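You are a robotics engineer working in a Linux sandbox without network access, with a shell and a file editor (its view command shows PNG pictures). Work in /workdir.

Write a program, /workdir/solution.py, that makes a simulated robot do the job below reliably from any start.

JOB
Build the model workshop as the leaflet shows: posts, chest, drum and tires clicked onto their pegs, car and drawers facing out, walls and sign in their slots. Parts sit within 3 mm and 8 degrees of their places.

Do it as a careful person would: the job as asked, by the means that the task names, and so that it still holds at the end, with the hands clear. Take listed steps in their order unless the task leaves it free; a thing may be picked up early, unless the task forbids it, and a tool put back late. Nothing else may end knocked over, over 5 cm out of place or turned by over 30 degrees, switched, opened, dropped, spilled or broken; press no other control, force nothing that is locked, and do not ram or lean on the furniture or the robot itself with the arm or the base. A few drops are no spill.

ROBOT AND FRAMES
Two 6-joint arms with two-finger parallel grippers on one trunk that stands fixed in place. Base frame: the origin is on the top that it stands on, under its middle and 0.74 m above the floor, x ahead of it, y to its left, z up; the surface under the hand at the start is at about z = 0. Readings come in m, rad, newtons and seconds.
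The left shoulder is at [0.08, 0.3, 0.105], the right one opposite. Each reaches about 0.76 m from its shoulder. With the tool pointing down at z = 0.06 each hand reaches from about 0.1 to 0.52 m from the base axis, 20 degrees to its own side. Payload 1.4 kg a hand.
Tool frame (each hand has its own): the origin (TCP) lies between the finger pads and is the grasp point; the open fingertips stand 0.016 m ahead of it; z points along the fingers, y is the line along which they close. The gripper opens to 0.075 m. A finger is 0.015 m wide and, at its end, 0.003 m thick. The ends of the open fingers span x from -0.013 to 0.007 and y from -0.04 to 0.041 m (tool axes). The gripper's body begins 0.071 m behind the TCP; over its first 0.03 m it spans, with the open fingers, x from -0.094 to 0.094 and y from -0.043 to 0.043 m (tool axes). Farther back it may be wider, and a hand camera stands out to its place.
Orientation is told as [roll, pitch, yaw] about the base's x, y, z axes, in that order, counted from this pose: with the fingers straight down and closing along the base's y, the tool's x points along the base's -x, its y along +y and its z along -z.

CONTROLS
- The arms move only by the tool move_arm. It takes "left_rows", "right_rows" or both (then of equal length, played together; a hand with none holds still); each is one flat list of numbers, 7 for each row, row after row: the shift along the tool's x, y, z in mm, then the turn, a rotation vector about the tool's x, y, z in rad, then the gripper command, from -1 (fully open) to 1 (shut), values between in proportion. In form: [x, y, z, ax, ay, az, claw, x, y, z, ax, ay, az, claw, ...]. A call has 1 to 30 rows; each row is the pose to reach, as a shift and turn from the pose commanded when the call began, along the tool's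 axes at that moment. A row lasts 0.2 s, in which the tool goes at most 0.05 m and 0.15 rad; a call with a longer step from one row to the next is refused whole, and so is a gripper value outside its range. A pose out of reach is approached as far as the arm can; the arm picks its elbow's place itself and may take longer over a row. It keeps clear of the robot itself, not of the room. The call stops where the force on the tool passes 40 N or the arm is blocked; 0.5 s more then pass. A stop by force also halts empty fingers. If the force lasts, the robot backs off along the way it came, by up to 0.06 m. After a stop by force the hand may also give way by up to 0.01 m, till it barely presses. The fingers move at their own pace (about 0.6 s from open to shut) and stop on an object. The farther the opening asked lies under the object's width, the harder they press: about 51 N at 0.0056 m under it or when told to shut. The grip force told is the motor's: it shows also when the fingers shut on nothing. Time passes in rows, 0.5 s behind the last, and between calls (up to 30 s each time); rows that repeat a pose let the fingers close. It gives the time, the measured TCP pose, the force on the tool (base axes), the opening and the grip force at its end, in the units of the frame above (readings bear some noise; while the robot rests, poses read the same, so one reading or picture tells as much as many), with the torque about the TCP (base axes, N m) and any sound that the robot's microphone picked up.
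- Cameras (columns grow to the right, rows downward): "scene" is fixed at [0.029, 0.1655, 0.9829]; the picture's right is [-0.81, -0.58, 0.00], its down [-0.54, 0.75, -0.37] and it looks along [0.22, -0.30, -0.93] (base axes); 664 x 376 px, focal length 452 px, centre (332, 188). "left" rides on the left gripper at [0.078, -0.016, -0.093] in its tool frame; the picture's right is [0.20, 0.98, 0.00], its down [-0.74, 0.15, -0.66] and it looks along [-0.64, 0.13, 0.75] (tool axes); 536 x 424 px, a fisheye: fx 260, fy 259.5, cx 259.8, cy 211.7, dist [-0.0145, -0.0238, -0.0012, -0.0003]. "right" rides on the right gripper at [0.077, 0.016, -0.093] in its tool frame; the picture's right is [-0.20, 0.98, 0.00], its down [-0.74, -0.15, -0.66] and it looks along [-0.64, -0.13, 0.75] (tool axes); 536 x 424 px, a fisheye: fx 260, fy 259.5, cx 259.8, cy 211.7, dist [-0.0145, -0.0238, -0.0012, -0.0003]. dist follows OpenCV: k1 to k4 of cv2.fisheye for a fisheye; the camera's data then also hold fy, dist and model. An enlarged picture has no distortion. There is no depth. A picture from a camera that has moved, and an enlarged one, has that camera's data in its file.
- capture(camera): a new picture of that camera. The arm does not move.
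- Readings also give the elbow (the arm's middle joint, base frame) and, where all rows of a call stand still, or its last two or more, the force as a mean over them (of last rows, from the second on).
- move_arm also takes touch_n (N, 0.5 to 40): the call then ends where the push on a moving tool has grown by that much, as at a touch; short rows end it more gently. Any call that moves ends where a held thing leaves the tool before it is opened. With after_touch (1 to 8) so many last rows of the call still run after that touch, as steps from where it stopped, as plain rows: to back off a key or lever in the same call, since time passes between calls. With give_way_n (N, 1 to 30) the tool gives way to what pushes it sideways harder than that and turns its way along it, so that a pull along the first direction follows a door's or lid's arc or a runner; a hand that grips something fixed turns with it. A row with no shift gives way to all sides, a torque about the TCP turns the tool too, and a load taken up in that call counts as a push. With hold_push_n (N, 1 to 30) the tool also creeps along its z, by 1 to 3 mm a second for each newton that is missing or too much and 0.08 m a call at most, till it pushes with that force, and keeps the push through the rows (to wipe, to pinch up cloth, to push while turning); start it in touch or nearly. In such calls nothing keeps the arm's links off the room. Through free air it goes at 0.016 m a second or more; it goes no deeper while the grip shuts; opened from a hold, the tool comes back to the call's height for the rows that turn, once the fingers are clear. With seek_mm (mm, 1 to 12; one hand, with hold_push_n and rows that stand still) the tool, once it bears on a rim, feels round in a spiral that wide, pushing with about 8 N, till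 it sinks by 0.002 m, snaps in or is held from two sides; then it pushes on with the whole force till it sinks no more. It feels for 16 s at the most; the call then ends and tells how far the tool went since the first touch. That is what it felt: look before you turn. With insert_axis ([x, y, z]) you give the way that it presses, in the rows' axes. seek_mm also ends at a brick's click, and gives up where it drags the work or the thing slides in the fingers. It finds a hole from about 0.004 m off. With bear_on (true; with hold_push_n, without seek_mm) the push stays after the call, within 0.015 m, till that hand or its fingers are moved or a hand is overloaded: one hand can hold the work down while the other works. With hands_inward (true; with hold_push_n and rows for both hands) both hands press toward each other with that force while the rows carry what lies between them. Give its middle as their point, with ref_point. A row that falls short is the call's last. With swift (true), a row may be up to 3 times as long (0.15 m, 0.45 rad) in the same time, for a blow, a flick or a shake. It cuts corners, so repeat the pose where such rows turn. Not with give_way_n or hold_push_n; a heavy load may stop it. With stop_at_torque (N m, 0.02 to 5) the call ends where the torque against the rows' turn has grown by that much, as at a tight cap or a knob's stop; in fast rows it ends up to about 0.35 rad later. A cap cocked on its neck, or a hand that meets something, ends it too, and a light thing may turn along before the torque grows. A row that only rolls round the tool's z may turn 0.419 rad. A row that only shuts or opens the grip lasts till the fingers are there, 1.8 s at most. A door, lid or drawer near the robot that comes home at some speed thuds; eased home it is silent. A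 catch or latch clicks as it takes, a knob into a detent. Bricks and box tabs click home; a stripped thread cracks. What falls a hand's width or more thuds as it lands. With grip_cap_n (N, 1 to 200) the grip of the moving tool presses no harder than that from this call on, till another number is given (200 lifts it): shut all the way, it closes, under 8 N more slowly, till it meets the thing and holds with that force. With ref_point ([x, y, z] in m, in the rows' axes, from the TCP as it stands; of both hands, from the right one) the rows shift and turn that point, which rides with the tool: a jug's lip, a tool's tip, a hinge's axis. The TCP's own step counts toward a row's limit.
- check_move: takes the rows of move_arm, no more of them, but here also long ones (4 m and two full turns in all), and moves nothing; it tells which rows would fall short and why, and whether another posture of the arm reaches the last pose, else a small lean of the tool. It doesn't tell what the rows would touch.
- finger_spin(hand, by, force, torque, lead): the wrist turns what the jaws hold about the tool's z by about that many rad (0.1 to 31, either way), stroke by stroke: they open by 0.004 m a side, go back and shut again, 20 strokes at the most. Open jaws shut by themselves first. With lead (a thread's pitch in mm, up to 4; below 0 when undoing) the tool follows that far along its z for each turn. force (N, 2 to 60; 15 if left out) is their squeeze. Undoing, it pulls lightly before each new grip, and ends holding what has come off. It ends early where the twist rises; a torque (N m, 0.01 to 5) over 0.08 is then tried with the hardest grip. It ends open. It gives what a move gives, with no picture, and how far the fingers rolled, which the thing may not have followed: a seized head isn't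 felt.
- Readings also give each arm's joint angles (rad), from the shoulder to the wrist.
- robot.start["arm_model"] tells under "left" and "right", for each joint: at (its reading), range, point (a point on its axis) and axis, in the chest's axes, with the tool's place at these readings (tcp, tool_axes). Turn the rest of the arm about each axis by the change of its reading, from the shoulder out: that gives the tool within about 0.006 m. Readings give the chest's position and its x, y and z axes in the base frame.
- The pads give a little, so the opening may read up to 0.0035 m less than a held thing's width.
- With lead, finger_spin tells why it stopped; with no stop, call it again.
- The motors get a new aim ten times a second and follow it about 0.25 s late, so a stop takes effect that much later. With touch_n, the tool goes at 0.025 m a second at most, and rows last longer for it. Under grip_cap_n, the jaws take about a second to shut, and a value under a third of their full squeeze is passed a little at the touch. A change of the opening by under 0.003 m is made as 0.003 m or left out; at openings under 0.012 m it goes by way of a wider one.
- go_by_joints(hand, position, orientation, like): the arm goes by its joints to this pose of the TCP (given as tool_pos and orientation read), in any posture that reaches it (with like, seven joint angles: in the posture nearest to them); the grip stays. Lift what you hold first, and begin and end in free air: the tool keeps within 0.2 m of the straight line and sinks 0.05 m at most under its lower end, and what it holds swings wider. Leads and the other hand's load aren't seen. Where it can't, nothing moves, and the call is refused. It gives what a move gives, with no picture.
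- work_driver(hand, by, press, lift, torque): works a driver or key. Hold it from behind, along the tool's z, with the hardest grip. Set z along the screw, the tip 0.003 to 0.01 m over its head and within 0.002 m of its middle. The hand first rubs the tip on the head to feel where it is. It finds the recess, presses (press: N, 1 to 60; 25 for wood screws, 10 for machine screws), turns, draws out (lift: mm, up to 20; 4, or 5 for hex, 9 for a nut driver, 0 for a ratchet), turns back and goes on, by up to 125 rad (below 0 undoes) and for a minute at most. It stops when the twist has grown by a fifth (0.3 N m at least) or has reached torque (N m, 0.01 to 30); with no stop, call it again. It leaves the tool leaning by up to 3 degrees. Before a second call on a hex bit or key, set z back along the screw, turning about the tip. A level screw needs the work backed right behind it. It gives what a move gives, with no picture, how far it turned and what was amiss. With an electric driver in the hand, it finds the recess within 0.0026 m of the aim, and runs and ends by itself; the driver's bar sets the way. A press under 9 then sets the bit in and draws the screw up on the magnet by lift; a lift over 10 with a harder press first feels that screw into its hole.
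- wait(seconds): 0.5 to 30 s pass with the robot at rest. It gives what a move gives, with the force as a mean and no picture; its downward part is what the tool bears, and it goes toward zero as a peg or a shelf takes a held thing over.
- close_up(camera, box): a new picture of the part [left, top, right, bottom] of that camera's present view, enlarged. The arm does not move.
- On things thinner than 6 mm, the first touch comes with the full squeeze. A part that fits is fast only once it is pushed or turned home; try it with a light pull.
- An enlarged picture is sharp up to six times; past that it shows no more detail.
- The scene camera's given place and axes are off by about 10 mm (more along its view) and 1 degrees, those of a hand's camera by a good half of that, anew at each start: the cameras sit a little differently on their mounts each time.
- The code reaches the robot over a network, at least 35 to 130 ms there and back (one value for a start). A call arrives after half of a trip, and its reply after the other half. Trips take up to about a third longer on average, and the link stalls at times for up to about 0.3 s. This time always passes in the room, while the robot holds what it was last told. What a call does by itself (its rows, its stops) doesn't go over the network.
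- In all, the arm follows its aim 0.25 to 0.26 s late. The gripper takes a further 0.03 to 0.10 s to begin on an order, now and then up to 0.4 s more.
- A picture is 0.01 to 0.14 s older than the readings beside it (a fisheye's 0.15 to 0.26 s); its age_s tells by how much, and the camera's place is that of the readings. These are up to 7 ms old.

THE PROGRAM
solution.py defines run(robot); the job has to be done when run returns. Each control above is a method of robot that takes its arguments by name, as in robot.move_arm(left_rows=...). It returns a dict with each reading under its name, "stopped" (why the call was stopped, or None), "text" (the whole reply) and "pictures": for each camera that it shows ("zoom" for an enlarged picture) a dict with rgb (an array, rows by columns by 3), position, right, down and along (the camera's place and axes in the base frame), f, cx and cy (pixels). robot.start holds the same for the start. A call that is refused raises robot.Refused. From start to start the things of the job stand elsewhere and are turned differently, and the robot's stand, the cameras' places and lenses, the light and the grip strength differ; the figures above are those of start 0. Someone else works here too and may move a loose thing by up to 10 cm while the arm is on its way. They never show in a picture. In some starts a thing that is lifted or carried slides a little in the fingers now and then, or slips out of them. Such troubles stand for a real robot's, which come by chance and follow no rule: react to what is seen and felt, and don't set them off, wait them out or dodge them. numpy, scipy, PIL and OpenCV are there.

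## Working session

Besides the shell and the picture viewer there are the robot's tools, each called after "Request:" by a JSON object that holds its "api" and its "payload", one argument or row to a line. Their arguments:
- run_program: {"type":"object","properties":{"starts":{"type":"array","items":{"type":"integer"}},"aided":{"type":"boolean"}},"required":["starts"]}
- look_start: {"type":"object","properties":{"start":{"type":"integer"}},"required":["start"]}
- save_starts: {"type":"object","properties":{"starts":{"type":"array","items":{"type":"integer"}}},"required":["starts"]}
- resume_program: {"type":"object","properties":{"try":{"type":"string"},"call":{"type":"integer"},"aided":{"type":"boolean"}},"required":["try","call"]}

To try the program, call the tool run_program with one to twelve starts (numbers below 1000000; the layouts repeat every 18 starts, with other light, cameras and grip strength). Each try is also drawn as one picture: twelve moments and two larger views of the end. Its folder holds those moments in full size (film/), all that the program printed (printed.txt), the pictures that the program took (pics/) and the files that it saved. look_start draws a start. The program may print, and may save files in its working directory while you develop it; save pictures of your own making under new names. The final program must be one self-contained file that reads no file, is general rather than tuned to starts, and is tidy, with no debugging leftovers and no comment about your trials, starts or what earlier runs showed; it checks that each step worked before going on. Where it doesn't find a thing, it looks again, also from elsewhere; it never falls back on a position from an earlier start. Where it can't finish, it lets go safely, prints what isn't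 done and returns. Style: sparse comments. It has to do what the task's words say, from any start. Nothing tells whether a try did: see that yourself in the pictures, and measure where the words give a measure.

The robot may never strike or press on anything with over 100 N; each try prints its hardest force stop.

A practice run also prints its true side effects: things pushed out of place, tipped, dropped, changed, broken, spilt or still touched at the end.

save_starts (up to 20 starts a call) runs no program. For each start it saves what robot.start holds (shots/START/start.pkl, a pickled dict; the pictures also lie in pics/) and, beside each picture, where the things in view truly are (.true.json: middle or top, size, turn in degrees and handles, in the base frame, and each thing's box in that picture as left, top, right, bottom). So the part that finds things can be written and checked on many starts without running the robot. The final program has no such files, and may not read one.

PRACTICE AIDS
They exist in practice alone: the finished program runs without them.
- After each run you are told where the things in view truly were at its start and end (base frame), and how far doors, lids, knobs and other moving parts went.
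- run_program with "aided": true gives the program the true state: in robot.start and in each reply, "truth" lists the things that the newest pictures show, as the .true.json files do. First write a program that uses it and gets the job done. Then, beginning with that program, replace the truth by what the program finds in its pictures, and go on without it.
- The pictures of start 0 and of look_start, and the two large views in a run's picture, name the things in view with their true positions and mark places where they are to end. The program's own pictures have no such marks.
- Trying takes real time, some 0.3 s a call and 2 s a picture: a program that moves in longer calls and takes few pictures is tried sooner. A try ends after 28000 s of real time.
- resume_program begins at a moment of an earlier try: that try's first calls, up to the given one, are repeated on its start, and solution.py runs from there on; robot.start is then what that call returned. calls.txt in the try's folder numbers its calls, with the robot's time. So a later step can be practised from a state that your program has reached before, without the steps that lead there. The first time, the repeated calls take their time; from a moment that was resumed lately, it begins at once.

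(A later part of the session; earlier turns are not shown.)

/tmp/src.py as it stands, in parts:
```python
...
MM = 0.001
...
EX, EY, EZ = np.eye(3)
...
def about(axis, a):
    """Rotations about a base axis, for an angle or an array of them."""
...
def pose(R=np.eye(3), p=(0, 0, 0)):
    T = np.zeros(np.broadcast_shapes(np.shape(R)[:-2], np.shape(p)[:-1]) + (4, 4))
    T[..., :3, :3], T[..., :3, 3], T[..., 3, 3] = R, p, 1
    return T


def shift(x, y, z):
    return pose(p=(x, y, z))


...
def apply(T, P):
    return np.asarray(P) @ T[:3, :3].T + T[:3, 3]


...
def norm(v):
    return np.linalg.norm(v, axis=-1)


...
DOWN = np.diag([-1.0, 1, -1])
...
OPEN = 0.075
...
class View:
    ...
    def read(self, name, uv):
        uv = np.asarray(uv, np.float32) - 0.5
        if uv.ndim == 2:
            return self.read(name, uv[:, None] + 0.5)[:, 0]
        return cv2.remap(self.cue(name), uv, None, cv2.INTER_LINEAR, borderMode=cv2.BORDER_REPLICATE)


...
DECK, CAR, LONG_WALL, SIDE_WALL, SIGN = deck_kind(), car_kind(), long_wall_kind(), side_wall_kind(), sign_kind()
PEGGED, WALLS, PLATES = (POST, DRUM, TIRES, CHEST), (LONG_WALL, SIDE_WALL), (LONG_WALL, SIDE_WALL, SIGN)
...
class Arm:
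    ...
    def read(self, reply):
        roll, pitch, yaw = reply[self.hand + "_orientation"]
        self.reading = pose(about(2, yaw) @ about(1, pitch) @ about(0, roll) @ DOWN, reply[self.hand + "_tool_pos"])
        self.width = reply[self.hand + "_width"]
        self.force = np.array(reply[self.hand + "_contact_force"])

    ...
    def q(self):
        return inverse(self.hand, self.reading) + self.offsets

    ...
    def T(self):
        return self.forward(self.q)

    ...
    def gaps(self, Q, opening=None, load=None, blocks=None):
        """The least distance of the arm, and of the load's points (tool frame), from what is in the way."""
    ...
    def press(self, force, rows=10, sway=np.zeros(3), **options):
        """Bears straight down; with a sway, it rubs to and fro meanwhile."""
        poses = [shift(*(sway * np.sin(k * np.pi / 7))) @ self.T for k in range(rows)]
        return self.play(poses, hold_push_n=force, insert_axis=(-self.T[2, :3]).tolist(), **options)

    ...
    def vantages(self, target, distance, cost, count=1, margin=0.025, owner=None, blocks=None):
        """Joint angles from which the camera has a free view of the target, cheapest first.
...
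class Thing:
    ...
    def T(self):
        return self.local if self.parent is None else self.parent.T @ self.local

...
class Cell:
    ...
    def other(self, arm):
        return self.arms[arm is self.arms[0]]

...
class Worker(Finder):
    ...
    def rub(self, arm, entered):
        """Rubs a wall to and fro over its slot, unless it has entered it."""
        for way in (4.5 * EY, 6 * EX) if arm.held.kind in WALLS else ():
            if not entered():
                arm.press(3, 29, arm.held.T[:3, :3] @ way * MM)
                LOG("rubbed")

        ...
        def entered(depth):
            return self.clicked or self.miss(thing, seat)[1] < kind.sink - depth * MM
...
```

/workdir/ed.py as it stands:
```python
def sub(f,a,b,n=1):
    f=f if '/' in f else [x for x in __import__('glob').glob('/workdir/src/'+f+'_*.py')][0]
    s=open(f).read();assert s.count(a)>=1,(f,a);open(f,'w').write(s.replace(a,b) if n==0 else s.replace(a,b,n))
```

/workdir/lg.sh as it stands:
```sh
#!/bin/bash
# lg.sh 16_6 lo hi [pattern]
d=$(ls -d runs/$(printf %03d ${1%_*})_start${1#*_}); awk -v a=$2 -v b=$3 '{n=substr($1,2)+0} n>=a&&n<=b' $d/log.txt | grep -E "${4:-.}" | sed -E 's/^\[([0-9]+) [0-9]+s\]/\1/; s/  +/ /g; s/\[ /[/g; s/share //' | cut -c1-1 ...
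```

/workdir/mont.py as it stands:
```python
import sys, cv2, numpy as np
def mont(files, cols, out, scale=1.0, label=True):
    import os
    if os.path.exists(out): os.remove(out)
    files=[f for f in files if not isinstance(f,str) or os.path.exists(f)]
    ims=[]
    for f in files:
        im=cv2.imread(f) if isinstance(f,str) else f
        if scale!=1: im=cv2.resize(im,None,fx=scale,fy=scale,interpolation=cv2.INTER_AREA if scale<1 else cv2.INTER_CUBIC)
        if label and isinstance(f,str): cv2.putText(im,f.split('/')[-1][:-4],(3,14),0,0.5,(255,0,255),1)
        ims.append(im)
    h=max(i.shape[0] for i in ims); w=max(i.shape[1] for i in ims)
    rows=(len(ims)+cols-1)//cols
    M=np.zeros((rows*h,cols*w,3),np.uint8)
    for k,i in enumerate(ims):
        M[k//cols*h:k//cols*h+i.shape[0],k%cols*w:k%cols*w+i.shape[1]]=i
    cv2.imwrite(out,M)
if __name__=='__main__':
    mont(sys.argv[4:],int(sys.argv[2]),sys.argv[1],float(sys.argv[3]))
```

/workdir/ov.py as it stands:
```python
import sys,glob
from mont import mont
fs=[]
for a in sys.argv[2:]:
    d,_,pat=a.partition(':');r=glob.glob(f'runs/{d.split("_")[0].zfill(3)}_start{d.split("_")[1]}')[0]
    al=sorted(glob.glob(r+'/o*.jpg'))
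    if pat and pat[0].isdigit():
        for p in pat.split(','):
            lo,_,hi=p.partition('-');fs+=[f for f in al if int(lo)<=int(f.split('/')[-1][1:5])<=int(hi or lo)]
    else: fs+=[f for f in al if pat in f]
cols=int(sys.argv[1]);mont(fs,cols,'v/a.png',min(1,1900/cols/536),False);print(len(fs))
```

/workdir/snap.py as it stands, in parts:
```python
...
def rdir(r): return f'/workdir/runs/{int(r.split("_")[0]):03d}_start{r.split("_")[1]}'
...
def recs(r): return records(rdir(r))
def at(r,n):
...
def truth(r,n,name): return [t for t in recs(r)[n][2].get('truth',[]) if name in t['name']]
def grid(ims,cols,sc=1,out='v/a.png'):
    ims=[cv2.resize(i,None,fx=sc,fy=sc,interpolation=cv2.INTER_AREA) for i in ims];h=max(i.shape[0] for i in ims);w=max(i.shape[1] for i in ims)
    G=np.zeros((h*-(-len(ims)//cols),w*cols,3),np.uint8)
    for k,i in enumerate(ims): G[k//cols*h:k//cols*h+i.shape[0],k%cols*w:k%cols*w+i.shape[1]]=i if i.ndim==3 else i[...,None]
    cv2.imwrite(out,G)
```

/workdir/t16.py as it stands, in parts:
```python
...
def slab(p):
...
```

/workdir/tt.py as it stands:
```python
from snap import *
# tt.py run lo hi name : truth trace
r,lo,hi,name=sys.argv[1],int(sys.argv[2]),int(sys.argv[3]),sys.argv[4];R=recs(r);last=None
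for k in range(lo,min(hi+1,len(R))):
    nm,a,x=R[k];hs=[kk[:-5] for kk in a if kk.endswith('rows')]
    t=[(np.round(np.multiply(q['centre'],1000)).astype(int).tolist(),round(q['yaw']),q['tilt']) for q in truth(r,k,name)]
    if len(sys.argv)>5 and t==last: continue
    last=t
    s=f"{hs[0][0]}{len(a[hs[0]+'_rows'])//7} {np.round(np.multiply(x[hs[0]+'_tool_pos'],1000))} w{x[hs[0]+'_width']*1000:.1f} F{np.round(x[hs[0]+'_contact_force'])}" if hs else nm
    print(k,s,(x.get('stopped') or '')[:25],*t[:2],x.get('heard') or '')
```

```bash
cd /workdir && ./py tt.py 20_53 626 656 "notched" c | cut -c1-150;  ./lg.sh 20_55 500 540 | cut -c1-140 | head -30; ./py tt.py 20_55 500 530 "long brick" c | cut -c1-150; ./py - <<'E'
from snap import *
import glob
ims=[cv2.imread(glob.glob(rdir(r)+f'/o{n:04d}_*')[0]) for r,n in (('20_53',631),('20_53',645),('20_53',633),('20_55',506),('20_55',508),('20_55',511))]
grid(ims,3,0.9)
E
```

```text
626 l2 [334. 322.  70.] w14.2 F[-1. -1.  1.]  ([337, 279, 51], 4, 0) ([341, 234, 51], 4, 0) 
629 l22 [319. 240. 269.] w0.0 F[ 1. -0. -1.] stopped in row 9 (left ha ([338, 275, 51], 4, 5) ([341, 234, 51], 4, 0) thud
650 l5 [326. 231.  76.] w14.1 F[0. 0. 2.]  ([338, 275, 51], 4, 5) ([341, 233, 51], 4, 1) 
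652 l5 [328. 230.  74.] w4.2 F[-2.  1.  0.]  ([338, 275, 51], 4, 5) ([341, 230, 51], 4, 6) 
653 l6 [329. 230. 109.] w4.2 F[-0.  0. -1.]  ([338, 275, 51], 4, 5) ([341, 230, 85], 4, 7) 
654 l18 [302.  12. 113.] w4.2 F[-2.  2. -2.]  ([338, 275, 51], 4, 5) ([310, 3, 87], 0, 4) 
502 shut 4.2 [-0.04 0.11 -1.05 0.33 0.02 -0.01]
504 STOP stopped in row 8 (left hand): the held thing left the tool; the commanded pose is now the 
504 SOUND thud
504 TROUBLE the long wall slipped out of the hand
506 first long wall 0.47 n 204 [29]
506 identified long wall 29 [0.343 0.281 0.051] [-0. -0.026 1. ] [-0.975 0.222 -0. ]
506 ==== long wall left seat 0.8 (3, 28) (3, 28) tilt 12
508 look long wall 0.31 n 46 [-0.8 0.4 -0.73 2.58 0.03 1.44]
508 TROUBLE the long wall is not where it was
511 first long wall 0.55 n 197 [54]
511 identified long wall 54 [0.341 0.286 0.049] [-0.049 0.008 0.999] [0.979 -0.198 -0.049]
511 ==== long wall left seat 0.4 (1, 28) (1, 28) tilt 12
513 look long wall 0.28 n 56 [-0.2 -1.03 -0.21 2.31 -0.76 -0.14]
513 TROUBLE the long wall is not where it was
515 first long wall 0.54 n 268 [70]
515 identified long wall 70 [0.339 0.288 0.05 ] [-0.005 0.031 0.999] [0.989 -0.147 -0.005]
515 ==== long wall left seat 0.0 (0, 30) (0, 30) tilt 0
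517 look long wall 0.39 n 77 [-1.11 -1.13 -0.02 -0.01 -0.23 1.54]
517 TROUBLE the long wall is not where it was
519 first long wall 0.95 n 394 [228]
519 identified long wall 228 [0.338 0.294 0.051] [0.01 -0.099 0.995] [-0.997 0.077 0.01 ]
519 ==== long wall left seat 0.7 (4, 30) (4, 30) tilt 0
521 look long wall 0.94 n 130 [-0.26 1.91 0.21 0.42 0.27 0.14]
525 shut 4.2 [-0.67 0.31 0.14 0.05 -0.27 0.17]
529 gauge long wall 0.77 n 166 [-1.01 0.03 -0.8 0.24 -0.91 0.12] 5
530 slab 0.91 n 344 [-3.32 0.38 -1.24 0.45 -0.35 -0.02]
530 miss [-6.37 2.32 42.31 -6.39 1.89 39.19] [0.61 0.9 -0.13] [-0.1 -0.2 0.4]
533 gauge long wall 0.74 n 159 [-0.04 -0.01 0.02 0.41 0.14 0.18] 1
534 slab 0.88 n 334 [-0.4 -0.27 0.38 -0.06 0.06 -0.09]
534 miss [-0.3 -0.78 11.49 -0.31 -0.66 12.56] [-0.2 -0.31 0.03] [-0.5 2.6 -1.6]
500 l5 [340. 295.  77.] w14.1 F[-1.  0.  2.]  ([339, 296, 51], -4, 0) 
503 l6 [341. 296. 108.] w4.2 F[-1. -1. -2.]  ([340, 296, 87], -4, 0) 
504 l26 [330. 278. 263.] w0.0 F[ 0.  0. -1.] stopped in row 8 (left ha ([352, 291, 51], -4, 5) thud
505 l16 [321. 333. 162.] w0.0 F[1. 0. 2.]  ([345, 292, 51], -4, 5) 
507 l17 [318. 283. 112.] w33.8 F[0. 1. 2.]  ([340, 292, 51], -4, 5) 
509 l7 [319. 284. 150.] w33.8 F[-2. -0. -1.]  ([339, 292, 51], -4, 5) 
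526 l6 [314. 294. 111.] w4.2 F[ 0. -1. -1.]  ([340, 293, 88], -4, 5) 
527 l26 [224.  -0. 180.] w4.2 F[ 1. -0.  1.]  ([251, -6, 159], -5, 14) 
528 l6 [173. -18. 117.] w4.2 F[-0. -0.  0.]  ([197, -17, 92], 1, 1) 
```

View /workdir/v/a.png

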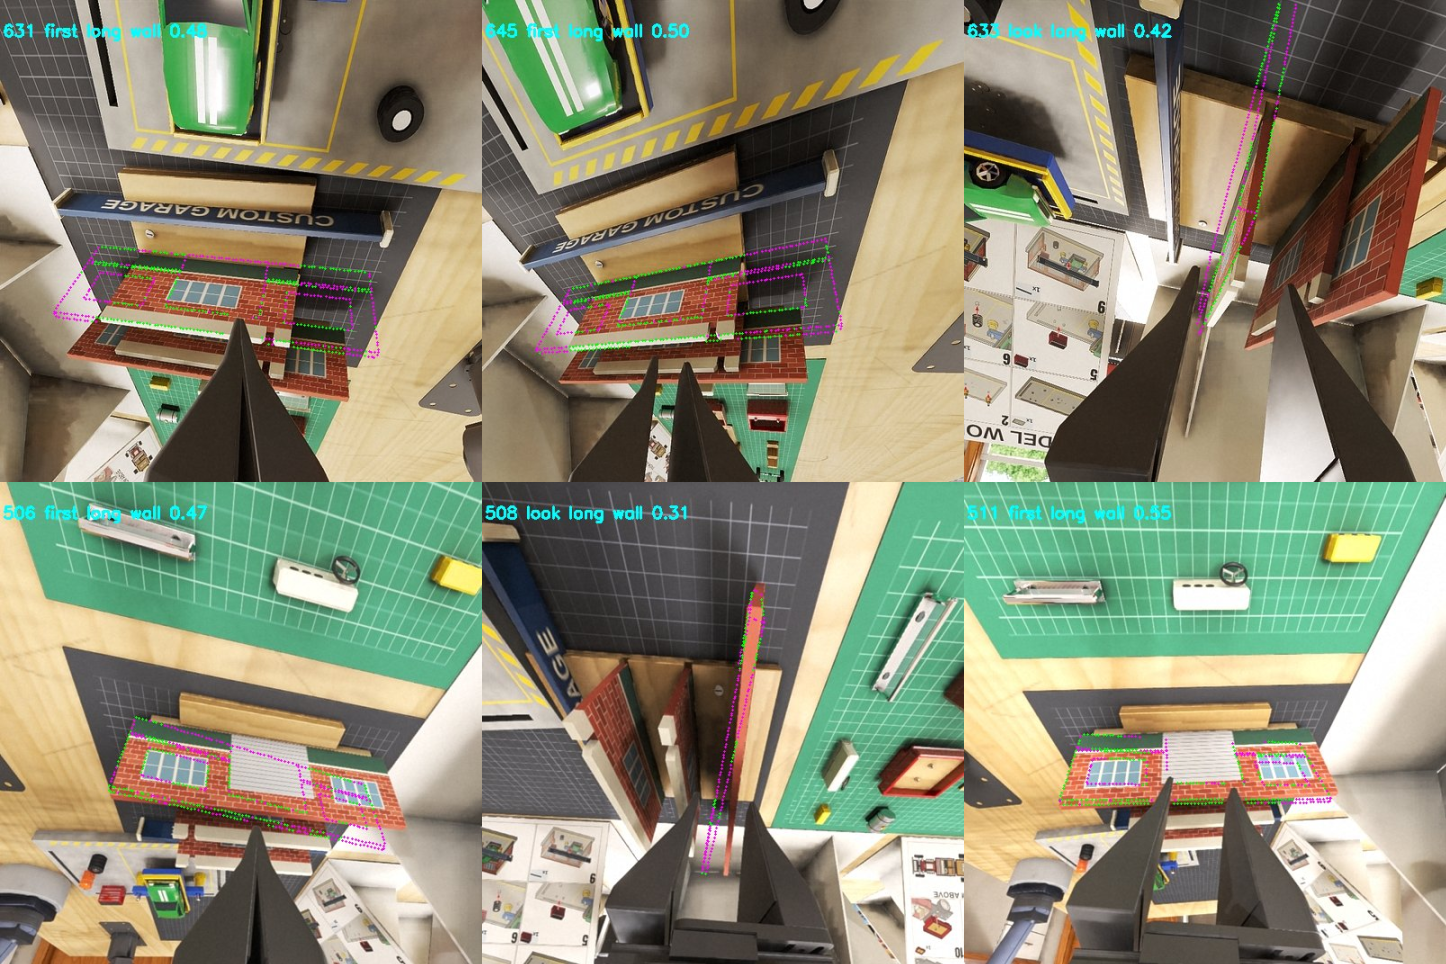

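```bash
cd /workdir && ./lg.sh 20_57 225 300 "miss|MISS|witness|gauge|====|light|sought|pushed" | cut -c1-125 | awk '!s[$0]++' | head -44; ./py ov.py 3 $(./lg.sh 20_57 240 300 "gauge|witness" | awk '{print $1}' | sed -n '2p;3p;9p' | paste -sd, | sed 's/^/20_57:/')
```

```text
228 gauge post 0.80 n 178 [0.17 -0.23 -0.08 -0.09 -0.01 -0.01] 1
230 witness post 0.93 n 57 [0.18 0.7 1.25 0.44 -0.8 -0.19]
230 miss [-0.21 0.24 10.58 -0.21 0.24 10.58] [0.07 -0.88 -0.37] [3.7 1.7 0.1]
236 gauge post 0.78 n 175 [0.08 -0.09 1.15 0.54 0.53 0.15] 1
238 witness post 0.91 n 58 [0.29 0.74 0.94 0.8 -0.68 -0.2 ]
238 miss [-0.1 0.77 10.15 -0.1 0.77 10.15] [0.17 -0.21 -0.2 ] [-1.3 -1. -0.1]
241 gauge post 0.79 n 178 [0.03 -0.28 0.93 0.78 0.67 0.07] 1
243 witness post 0.91 n 57 [0.22 0.72 1.05 0.67 -0.62 -0.11]
243 miss [-0.16 0.27 9.68 -0.16 0.27 9.68] [-0.11 -0.07 -0.15] [-3.3 -2.5 -0.6]
244 light
244 miss [-1.01 0.16 5.98 -1.01 0.16 5.98] [-0.11 0.1 -0.15] [1.7 -0.2 6.8]
244 MISSED post 2
246 gauge post 0.80 n 177 [-0.47 -0.24 1.25 0.71 0.59 -0.03] 1
247 miss [-0.8 0.5 10.16 -0.8 0.5 10.16] [-0.69 0.65 -0.15] [-2.6 -2.4 -0.2]
250 gauge post 0.80 n 179 [0.28 -0.22 0.21 -0.07 0.24 -0.05] 1
252 witness post 0.92 n 54 [-0.17 0.84 1.45 0.5 -0.5 -0.16]
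252 miss [-0.02 -0.92 12.8 -0.02 -0.92 12.8 ] [0.48 -0.4 -0.09] [0.5 1.1 0.5]
259 gauge post 0.79 n 175 [-0.32 -0.92 1.25 0.58 0.21 0.11] 1
261 witness post 0.92 n 58 [0.23 0.69 0.96 0.74 -0.47 -0.11]
261 miss [-0.69 0.29 9.67 -0.69 0.29 9.67] [0.24 -0.32 -0.04] [0. -0.6 -0.6]
264 gauge post 0.79 n 175 [-0.17 -0.01 0.86 0.75 0.63 -0.05] 1
266 witness post 0.92 n 58 [0.32 0.71 1.07 0.65 -0.83 -0.12]
266 miss [0.14 0.25 9.89 0.14 0.25 9.89] [0.2 -0.27 -0.22] [2.4 1.4 0.7]
267 light
267 miss [-1.3 -0.71 5.88 -1.3 -0.71 5.88] [0.14 0.24 -0.22] [0.6 -1. 5. ]
268 sought
268 miss [-4.52 -0.96 4.42 -4.52 -0.96 4.42] [0.95 -0.66 0.18] [-2.1 -4.6 9.4]
268 MISSED post 3
270 gauge post 0.78 n 173 [0.18 -0.61 0.97 0.47 0.66 -0.1 ] 1
271 miss [-4.22 -3.02 5.76 -4.22 -3.02 5.76] [-0.16 0.06 0.21] [-2.9 -2.7 -0.4]
273 gauge post 0.81 n 179 [-0.39 0.29 0.18 0.1 0.17 -0.09] 1
275 witness post 0.95 n 56 [-0.3 0.72 1.43 0.32 -0.31 -0.09]
275 miss [-2.97 0.93 13.49 -2.97 0.93 13.49] [0.17 -0.06 0.02] [-3.5 -1.7 -0.2]
279 gauge post 0.79 n 175 [-0.06 -0.66 1.05 0.28 -0.03 -0.07] 1
281 witness post 0.94 n 55 [-0.04 0.58 1.09 0.36 -0.4 -0.09]
281 miss [0.11 -0.67 9.17 0.11 -0.67 9.17] [-0.23 -0.4 -0.19] [-2.8 -1.3 -0.3]
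288 gauge post 0.79 n 173 [-0.4 -0.42 1.48 0.4 0.45 -0.12] 1
290 witness post 0.89 n 57 [0.04 0.65 1.08 0.53 -0.45 -0.12]
290 miss [1.17 -0.27 8.95 1.17 -0.27 8.95] [-0.11 0.02 -0.26] [1.6 1.6 0.1]
300 gauge post 0.80 n 177 [-0.01 -0.56 1.08 0.53 0.5 -0.03] 1
5
```

View /workdir/v/a.png

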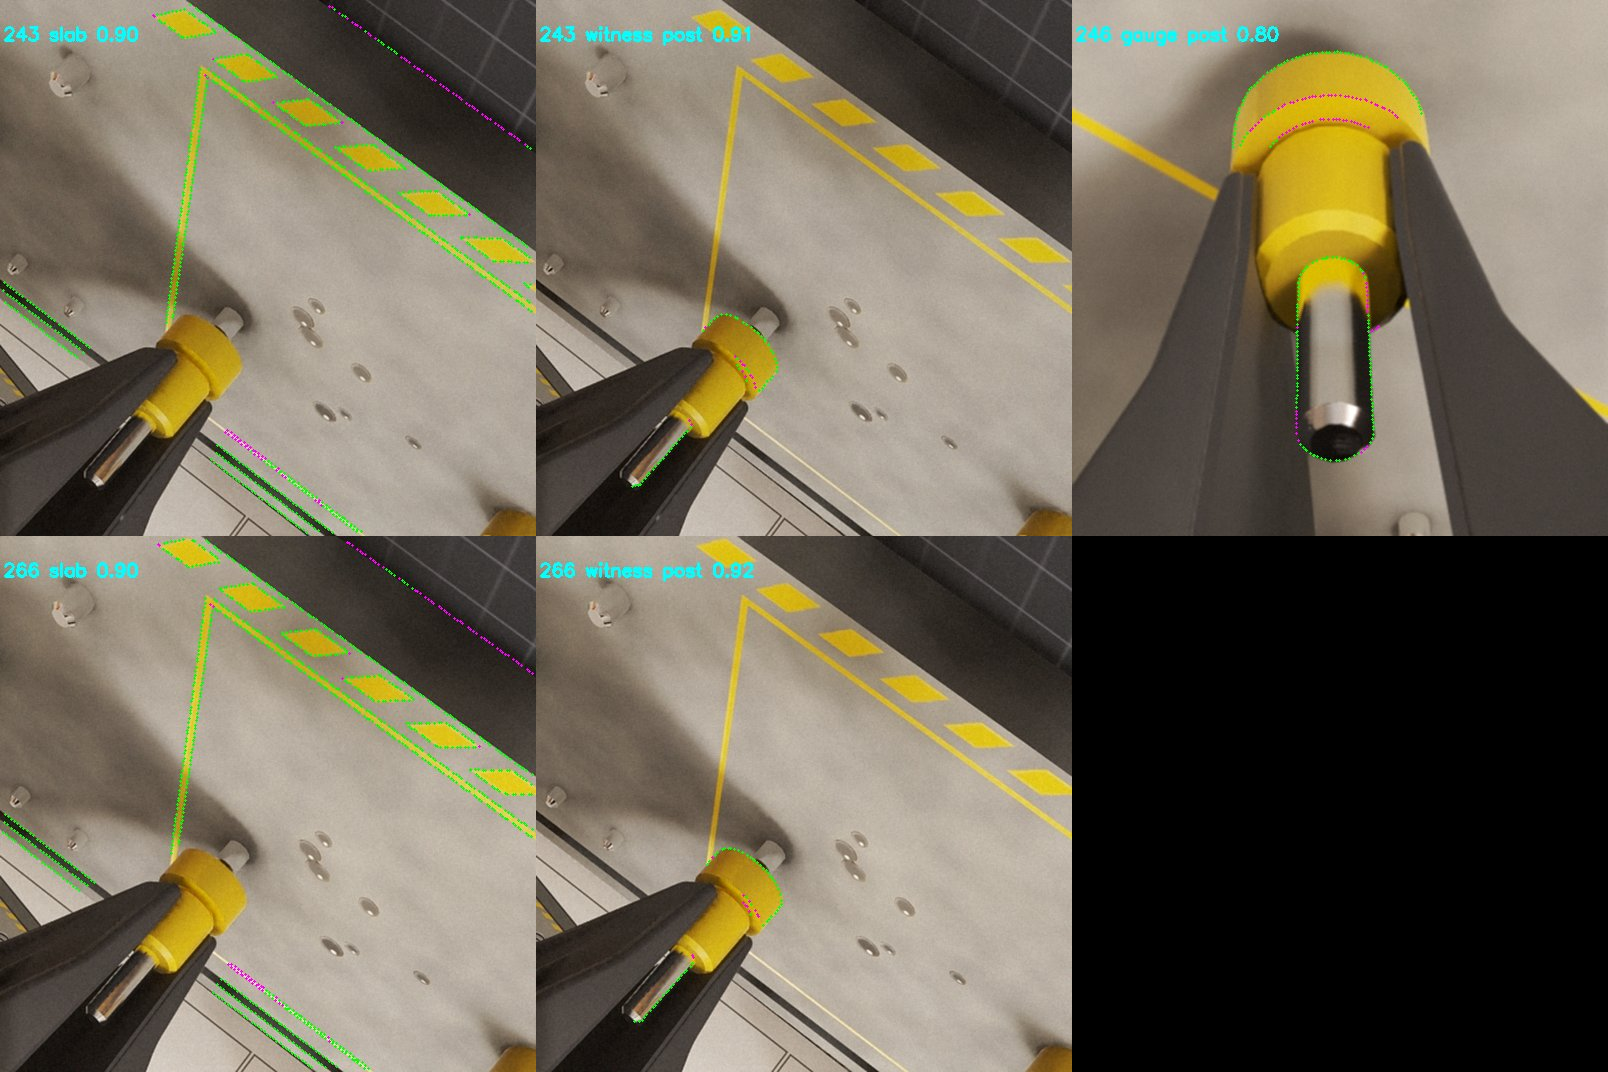

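```bash
cd /workdir && cat > t71.py <<'E'
from snap import *
import re,glob,sys
# true miss (tool axes x,y) before and after the light press, for pegged parts
name,tn=sys.argv[1],sys.argv[2]
for d in sorted(glob.glob('runs/'+sys.argv[3]+'*')):
    r=str(int(d[5:8]))+'_'+d.split('start')[1]
    R=recs(r);L=open(d+'/log.txt').read().split('\n');on=False;ev=[]
    for i,l in enumerate(L):
        if '====' in l: on=f'==== {name} ' in l and ' seat ' in l;hand='left' if ' left ' in l else 'right'
        m=re.match(r'\[(\d+) \d+s\] (light|sought|HOME)',l)
        if on and m:
            n=int(m[1])
            if m[2]!='HOME': ev.append((m[2],n,hand));continue
            def pos(k,h):
                while h+'_tool_pos' not in R[k][2]: k-=1
                p=np.array(R[k][2][h+'_tool_pos']);t=truth(r,k,tn)
                t=[x for x in t if norm(np.array(x['centre'])-p)<0.04]
                return (np.array(t[0]['centre']),t[0]['tilt']) if t else (np.full(3,np.nan),-1)
            fin=pos(n,hand)[0];out=[]
            for w,k,h in ev:
                yaw=R[k][2][h+'_orientation'][2];A=about(2,yaw)@DOWN
                f=lambda kk:'%.0f,%.0f,%.0f'%tuple((pos(kk,h)[0]-fin)@A*[1e3,1e3,-1e3]+0.01)
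                out.append(f'{f(k-1)}>{f(k)} t{pos(k,h)[1]}' if w=='light' else 's'+f(k))
            print(r,hand[0],' | '.join(out));ev=[]
E
./py t71.py post post 020; ./py - <<'E'
from snap import *
print(recs('20_57')[268][2]['text'][-420:]); print(truth('20_57',268,'post'))
E
```

```text
20_48 l 1,-1,10>0,-1,7 t1 | 1,-1,11>0,0,1 t2
20_48 r 2,0,11>2,-1,7 t2 | 0,1,11>1,1,1 t2
20_49 r 1,1,10>0,0,1 t0
20_49 r 0,0,9>0,0,1 t0
20_50 r 1,0,11>1,-0,7 t2 | 0,1,10>0,1,1 t1
20_50 r 0,1,10>0,0,1 t1
20_51 l 0,-1,10>2,1,7 t1 | 0,0,11>0,-1,1 t1
20_51 l 0,-1,10>1,0,7 t0 | 0,0,9>0,0,1 t0
20_52 l 2,1,12>2,1,6 t1 | 1,0,11>0,0,1 t1
20_52 l 1,1,10>1,1,6 t1 | 1,0,11>0,0,1 t1
20_53 l 0,0,10>0,1,7 t0 | -1,1,9>0,1,7 t0 | s0,3,6 | 1,-0,10>1,1,7 t1 | 0,0,10>1,1,7 t1 | s2,2,7 | 0,0,10>0,0,1 t1
20_53 l 1,-0,12>2,-1,6 t2 | 1,1,11>1,-0,6 t2 | s-0,1,1
20_54 l 1,1,10>1,1,1 t0
20_54 r 2,0,10>1,-0,1 t3
20_55 r 1,-0,10>1,-0,6 t1 | 0,0,10>0,0,1 t0
20_55 l 1,-0,10>1,1,1 t1
20_56 l 1,1,9>0,0,1 t1
20_56 l 1,-0,11>0,1,1 t2
20_57 l 0,0,9>1,0,1 t0
20_57 r 1,-0,11>1,-2,6 t2 | 1,-0,11>1,-3,7 t1 | s1,-2,7 | 1,-1,10>1,-1,7 t1 | 1,-1,10>1,-2,7 t1 | s3,-2,6 | 1,-0,11>1,-1,7 t0 | 1,-1,11>1,-1,7 t1 | s2,-2,6 | 1,-0,10>1,-1,1 t2
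20_58 l 0,0,10>0,0,1 t1
20_58 r 0,0,9>0,0,1 t0
20_59 r 2,1,12>1,2,7 t1 | 0,0,12>0,0,7 t1 | s0,0,7 | 0,1,11>1,1,1 t1
20_59 r 1,0,11>2,1,6 t1 | 1,1,11>1,0,1 t1
ht_torque: [0.0, -0.06, 0.02]
right_width: 0.0124
right_gripper_force: 52.9
right_joint angles: [0.632, 0.658, 0.0, 1.248, 1.232, 1.576, 1.478]
right_elbow: [0.206, -0.193, 0.314]
right joints allow a turn about the tool's z of: [0.524, -3.665]
the right tool went since the first touch: [-0.0012, 0.0013, -0.0001]
chest position: [-0.0, 0.0, 0.105]
chest axes: [[1.0, 0.0, 0.0001], [0.0, 1.0, 0.0], [-0.0001, 0.0, 1.0]]
[{'name': 'lift post', 'centre': [0.391, 0.072, 0.04], 'size': [0.018, 0.018, 0.044], 'yaw': -171.0, 'tilt': 0, 'foot_top_z': [0.018, 0.062]}, {'name': 'lift post', 'centre': [0.382, -0.012, 0.046], 'size': [0.018, 0.018, 0.044], 'yaw': -157.0, 'tilt': 1, 'foot_top_z': [0.024, 0.069]}]
```

```bash
cd /workdir && ./py - <<'E'
from ed import sub
sub('e','''    def press(self, force, rows=10, sway=np.zeros(3), **options):
        """Bears straight down; with a sway, it rubs to and fro meanwhile."""
        poses = [shift(*(sway * np.sin(k * np.pi / 7))) @ self.T for k in range(rows)]
''','''    def press(self, force, rows=10, sways=None, **options):
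        """Bears straight down, standing still or swaying sideways."""
        poses = [self.T] * rows if sways is None else pose(p=sways) @ self.T
''')
sub('j','''        """Rubs a wall to and fro over its slot, unless it has entered it."""
        for way in (4.5 * EY, 6 * EX) if arm.held.kind in WALLS else ():
            if not entered():
                arm.press(3, 29, arm.held.T[:3, :3] @ way * MM)
''','''        """Rubs a wall to and fro over its slot, or a part round and round on its pegs, unless it has entered."""
        phase = np.linspace(0, np.pi, 29)[:, None]
        paths = [np.sin(4 * phase) * way for way in (4.5 * EY, 6 * EX)]
        if arm.held.kind not in WALLS:
            paths = [3.5 * np.sin(phase) * (np.sin(6 * phase) * EX + np.cos(6 * phase) * EY)]
        for path in paths:
            if not entered():
                arm.press(3, sways=path @ arm.held.T[:3, :3].T * MM)
''')
sub('j','''        self.rub(arm, lambda: arm.T[2, 3] - T[2, 3] < 3.5 * MM)''','''        self.rub(arm, lambda: kind not in WALLS or arm.T[2, 3] - T[2, 3] < 3.5 * MM)''')
sub('j','''        self.rub(arm, lambda: entered(6))''','''        self.rub(arm, lambda: kind in (CAR, SIGN) or entered(6 if kind in WALLS else 4))''')
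E
./lg.sh 20_50 590 1180 "====|MISS|HOME|TROUBLE" | cut -c1-100 | tr '\n' ';'; echo; ./lg.sh 20_50 600 690 "miss|MISS|witness|gauge|====|light|sought|rubbed|eased|slab" | cut -c1-125 | awk '!s[$0]++' | head -60
```

```text
631 MISSED long wall 2;692 MISSED long wall 3;752 MISSED long wall 4;782 MISSED long wall 5;783 TROUBLE the long wall does not go into its place;784 ==== long wall left spot 3.0 (0, 22) (0, 22) tilt 48;795 TROUBLE the long wall may not stand as it was put;798 ==== long wall left seat 0.6 (0, 27) (0, 27) tilt 18;846 MISSED long wall 0;873 MISSED long wall 1;918 MISSED long wall 2;984 MISSED long wall 3;1053 MISSED long wall 4;1063 TROUBLE the slab is not where it was;1071 ==== long wall left seat 1.7 (0, 23) (0, 23) tilt 42;1129 MISSED long wall 0;1161 MISSED long wall 1;
606 gauge long wall 0.75 n 333 [1.42 -0.06 -2.01 -0.47 3.31 1.13] 1
607 gauge long wall 0.68 n 292 [1.81 -0.12 -5.75 0.44 4.13 0.21] 5
608 slab 0.50 n 81 [-0.86 1.48 0.77 -0.59 0. -0.44]
609 slab 0.63 n 56 [-1.53 0.08 -0.07 -0.28 0.04 0.29]
609 miss [7. -0.64 7.86 6.52 1.42 21.4 ] [-0.03 -3.9 0.59] [1.8 -3.7 1.9]
619 gauge long wall 0.82 n 319 [-1.66 -0.04 2.87 -0.09 3.04 1.15] 1
620 slab 0.43 n 69 [-0.49 1.63 1.2 -0.37 -0.07 -0.64]
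621 slab 0.66 n 52 [-0.44 0.19 1.05 -0.1 -0.12 0.03]
621 miss [-0.51 0.88 3.36 -0.81 -0.65 14.2 ] [0.08 -3.12 -0.44] [0.3 -5.3 1.1]
629 light
629 miss [-1.48 0.23 10.65 -1.49 0.26 8.81] [-0.02 0.53 0.01] [1.2 -3.8 6.9]
630 rubbed
630 miss [-2.6 0.06 10.49 -2.62 0.62 7.59] [0.18 0.83 0.16] [0.2 2.2 1.5]
631 rubbed
631 miss [-3.12 1.02 7.72 -3.14 0.57 4.91] [0.12 0.81 -0.13] [0.1 -3.3 8.3]
631 MISSED long wall 2
633 gauge long wall 0.81 n 309 [-0.78 0.01 0.78 0.26 4.36 1.33] 1
634 slab 0.59 n 94 [-0.12 0.31 0.55 -0.25 -0.02 -0.81]
635 slab 0.60 n 44 [-0.62 0.17 -0.03 -0.22 0.05 -0.92]
635 miss [1.95 0.88 3.9 1.43 2.9 18.16] [-0.28 -4.11 0.57] [-0.7 3.9 -2. ]
642 gauge long wall 0.79 n 293 [-1.11 0.31 1.49 0.08 -0.21 1.14] 1
643 slab 0.54 n 99 [-0.56 -0.2 0.57 -0.29 0.08 0.08]
644 slab 0.70 n 66 [-0.66 -0.4 0.6 -0.21 0.08 -0.05]
644 miss [-3.32 -0.82 14.35 -3.33 0.25 12.57] [-0.12 0.51 0.31] [-0.1 1.5 -1.8]
648 gauge long wall 0.73 n 272 [0.85 0.29 -1.23 -0.19 0.2 1.17] 1
649 slab 0.46 n 71 [-0.69 -0.17 -1.2 0.11 0.03 -0.05]
650 slab 0.55 n 59 [-0.19 -1.23 -0.16 0.39 -0.14 0.72]
650 miss [2.16 0.19 11.05 2.14 -2.22 12.21] [0.27 -0.33 -0.69] [0.7 0.6 -1.6]
654 gauge long wall 0.89 n 337 [-1.01 0.17 0.45 -0.14 -0.11 1.03] 1
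655 slab 0.47 n 73 [-0.06 2.06 -0.12 -0.37 0.09 -0.55]
656 slab 0.59 n 42 [-0.55 1.95 -1.17 -0.06 0.14 -0.66]
656 miss [-2.77 0.18 12.84 -2.79 3.11 12.63] [0.18 0.06 0.84] [0.8 -4. 1.4]
665 gauge long wall 0.96 n 357 [0.04 0.41 1.62 0.29 1.03 0.87] 1
666 slab 0.51 n 78 [-0.04 0.6 0.87 -0.18 -0.1 0.05]
667 slab 0.56 n 41 [-0.12 0.37 0.66 -0.08 -0.09 -0.03]
667 miss [0.44 0.84 6.11 0.38 -0.09 11.04] [0.05 -1.42 -0.27] [0. 2.3 -2.2]
677 gauge long wall 0.95 n 358 [-0. 0.45 -0.13 0.24 0.05 0.93] 1
678 slab 0.57 n 134 [-0.27 -1.35 0.33 -0.19 0.02 -0.05]
679 slab 0.73 n 78 [-0.66 -1.5 0.31 -0.12 0.12 -0.16]
679 miss [0.93 -0.67 10.35 0.93 -0.64 10.5 ] [-0.17 -0.04 0.01] [-0.6 4.1 -1.8]
689 light
689 miss [-0.75 0.71 8.21 -0.76 0.9 6.48] [0.08 0.5 0.06] [0.8 -1.9 5.8]
690 rubbed
690 miss [-3.45 0.18 6.96 -3.5 1.12 2.58] [0.18 1.26 0.27] [-0.9 4.3 2.5]
```

```bash
cd /workdir && ./lg.sh 20_50 480 590 "====|MISS|HOME|TROUBLE" | tail -4; ./py ov.py 3 20_50:606,608,633,665,678,810 >/dev/null; ./py tt.py 20_50 530 692 "long brick" c | awk '{print $1,$2,$(NF-7),$(NF-6),$(NF-5),$(NF-4),$(NF-3),$(NF-2),$(NF-1),$NF}' | grep -E " l(12|29|10) " ; ./py tt.py 20_50 1180 1230 "long brick" c | tail -1
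```

```text
485 HOME drum 0
493 ==== long wall left seat 0.7 (0, 26) (0, 26) tilt 23
541 MISSED long wall 0
564 MISSED long wall 1
539 l12 1. -0. 4.] ([275, -112, 61], -4, 1)
540 l29 F[-1. 6. -1.] ([274, -112, 61], -4, 1)
541 l29 2. -4. 8.] ([270, -112, 58], -4, 3)
562 l12 F[-2. 3. 2.] ([275, -112, 61], -4, 1)
563 l29 2. -4. 7.] ([275, -112, 60], -4, 2)
564 l29 3. -3. 8.] ([273, -111, 58], -4, 3)
629 l12 1. -4. 7.] ([271, -111, 61], -4, 1)
630 l29 F[0. 2. 2.] ([272, -111, 60], -4, 2)
631 l29 0. -3. 8.] ([272, -111, 58], -4, 3)
689 l12 1. -2. 6.] ([265, -110, 61], -4, 1)
690 l29 F[-1. 4. 2.] ([266, -110, 59], -4, 3)
691 l29 1. -2. 8.] ([268, -111, 58], -4, 3)
692 l10 5. 1. 11.] ([265, -113, 58], -4, 5)
1219 l4 [ 283. -112.   79.] w14.2 F[-0. -2.  1.]  ([289, -112, 53], -4, 0) 
```

View /workdir/v/a.png

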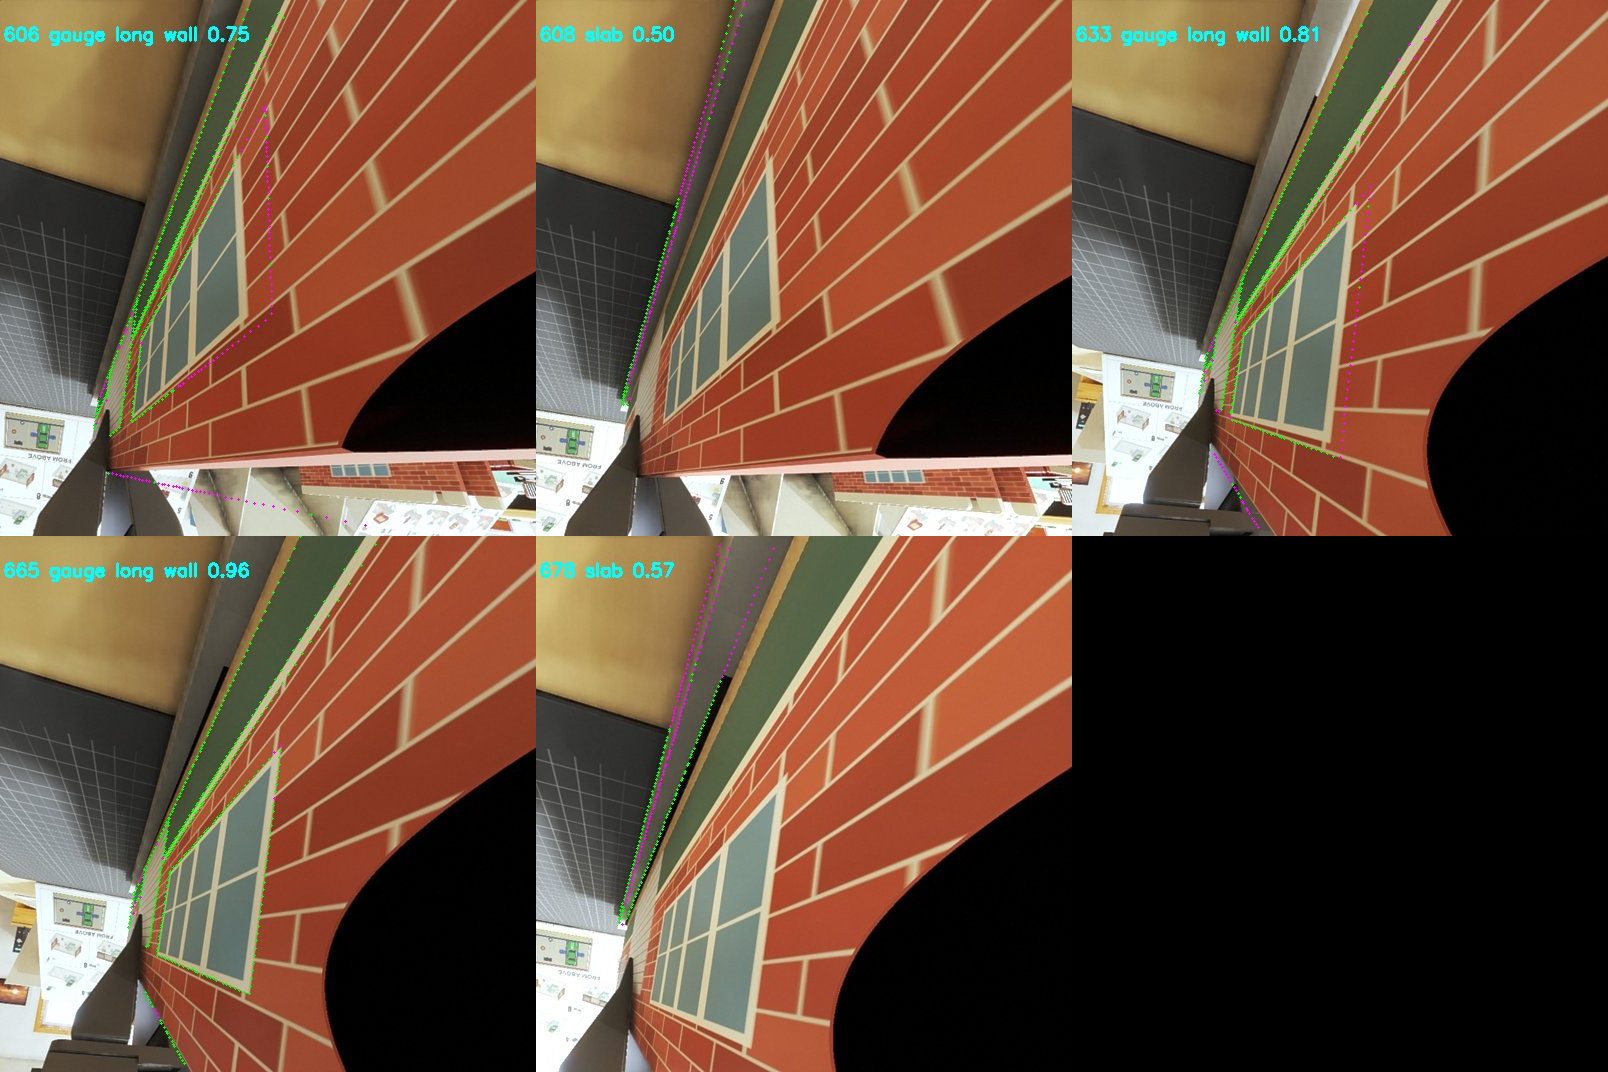

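```bash
cd /workdir && ./lg.sh 20_50 486 539 "slab|gauge|look|shut" | cut -c1-110 | head -16; ./lg.sh 20_50 564 1230 "witness" | head -3; ./py ov.py 3 20_50:504,505,510 >/dev/null; cat > t72.py <<'E'
from snap import *
job,v=at('20_50',606);arm=job.arms[0];other=job.arms[1];thing=arm.held
target=apply(job.slab.T,[0,0.071,0.02])
other.opening=OPEN
for d in ((0.15,0.32),(0.2,0.4)):
  for m in (0.028,0.018):
    Q=other.vantages(target,d,lambda E,Q:0*Q[:,0],50,m,thing);print(d,m,len(Q),[other.way(q) is not None for q in Q[:3]])
print(other.q,other.gaps(other.q[None]))
E
./py t72.py; ./lg.sh 20_50 564 606 | cut -c1-100 | head -24
```

```text
489 slab 0.96 n 553 [1.75 -1.18 0.9 0.14 0.01 -0.3 ]
490 look car 0.82 n 648 [-1.17 -2.55 -0.55 -0.41 -0.13 -0.64]
492 slab 0.89 n 863 [-2.11 -0.52 0.6 -0.25 0.3 -0.02]
493 look car 0.84 n 545 [-0.52 -2.08 0. 0.52 0.08 -0.81]
496 look long wall 0.71 n 355 [1.07 -1.65 -1.77 -0.86 -0.04 -0.17]
501 shut 4.3 [0.41 -0.01 -0.66 -0.08 0.02 -0.09]
504 gauge long wall 0.93 n 445 [0.63 0.23 1.34 0.06 -1.48 0.96] 5
505 slab 0.77 n 375 [-9.81 1.6 -0.77 0.59 -0.55 0.4 ]
509 gauge long wall 0.89 n 422 [0.09 0.27 0.18 0.2 -0.13 1.12] 1
510 slab 0.59 n 308 [-1.73 -1.48 1.04 -0.58 -0. -0.34]
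511 slab 0.69 n 164 [-2.43 -1.62 1. -0.63 -0. -0.49]
521 gauge long wall 0.89 n 424 [0.04 0.19 -0.28 0.14 0.13 0.99] 1
522 slab 0.53 n 239 [0.68 0.29 -0.72 0.61 -0.04 0.07]
523 slab 0.74 n 139 [-0.42 -0.3 -0.69 0.81 0.02 0.39]
528 gauge long wall 0.88 n 421 [0.04 0.29 0.31 0.18 -0.03 1.1 ] 1
529 slab 0.52 n 228 [0.79 0.67 0.03 -0.36 -0.04 -0.3 ]
1173 witness long wall 0.95 n 525 [2.05 -1.33 -0.55 -0.55 0.13 0.03]
1186 witness long wall 0.96 n 527 [0.17 -1.17 0.84 -0.46 0.43 -0.04]
1192 witness long wall 0.96 n 524 [2.7 -0.89 0.33 -0.36 0.01 -0.07]
(0.15, 0.32) 0.028 1 [True]
(0.15, 0.32) 0.018 1 [True]
(0.2, 0.4) 0.028 0 []
(0.2, 0.4) 0.018 1 [True]
[-0.502 -0.486  1.83   1.399  1.528  0.02 ] [0.04]
564 rubbed
564 miss [1.56 1.07 4.43 1.54 -1.15 5.68] [0.17 -0.36 -0.64] [2.7 -3.1 8.2]
564 MISSED long wall 1
566 gauge long wall 0.89 n 422 [0.4 0.14 -0.57 0.06 2.5 1.06] 1
567 slab 0.60 n 213 [1.03 0.4 -0.08 -0.29 -0.09 -0.55]
568 slab 0.67 n 113 [-0.55 0.31 -0.2 -0.27 -0.09 -0.61]
568 miss [5. 0.63 5.54 4.73 0.38 15.93] [-0.43 -2.99 -0.08] [-1.1 3.9 -2.2]
571 gauge long wall 0.78 n 377 [-0.5 0.28 -0.72 -0.37 2.04 0.95] 1
572 gauge long wall 0.72 n 349 [3.88 0.15 -1.56 -0.51 4.9 0.71] 5
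573 slab 0.71 n 112 [-1.01 0.41 -0.98 0.6 -0.07 0.49]
573 miss [10.82 0.01 5.9 10.02 0.67 23.78] [0.74 -5.15 0.22] [2.1 -4.2 0. ]
583 gauge long wall 0.85 n 396 [-3.88 0.14 0.97 -0.43 1.81 0.85] 1
584 slab 0.58 n 92 [-0.93 -0.49 -0.09 -0.22 0.03 0.14]
585 slab 0.75 n 63 [-1.54 -0.58 -0.6 -0.38 0.12 0.28]
585 miss [-4.26 0.68 11.31 -4.3 0.61 15.5 ] [0.13 -1.2 -0.02] [1.2 -3. 3.8]
594 gauge long wall 0.89 n 414 [0.3 0.22 -0.44 0.21 0.41 1.11] 1
595 slab 0.56 n 94 [-1.4 0.94 -0.04 0.22 -0.02 -0.06]
596 slab 0.64 n 61 [-0.82 0.41 0.63 -0.06 -0.07 0.05]
596 miss [0.07 1.19 11.12 0.06 -0.53 12.37] [0.18 -0.36 -0.49] [0.4 -0.7 1.8]
606 gauge long wall 0.75 n 333 [1.42 -0.06 -2.01 -0.47 3.31 1.13] 1
```

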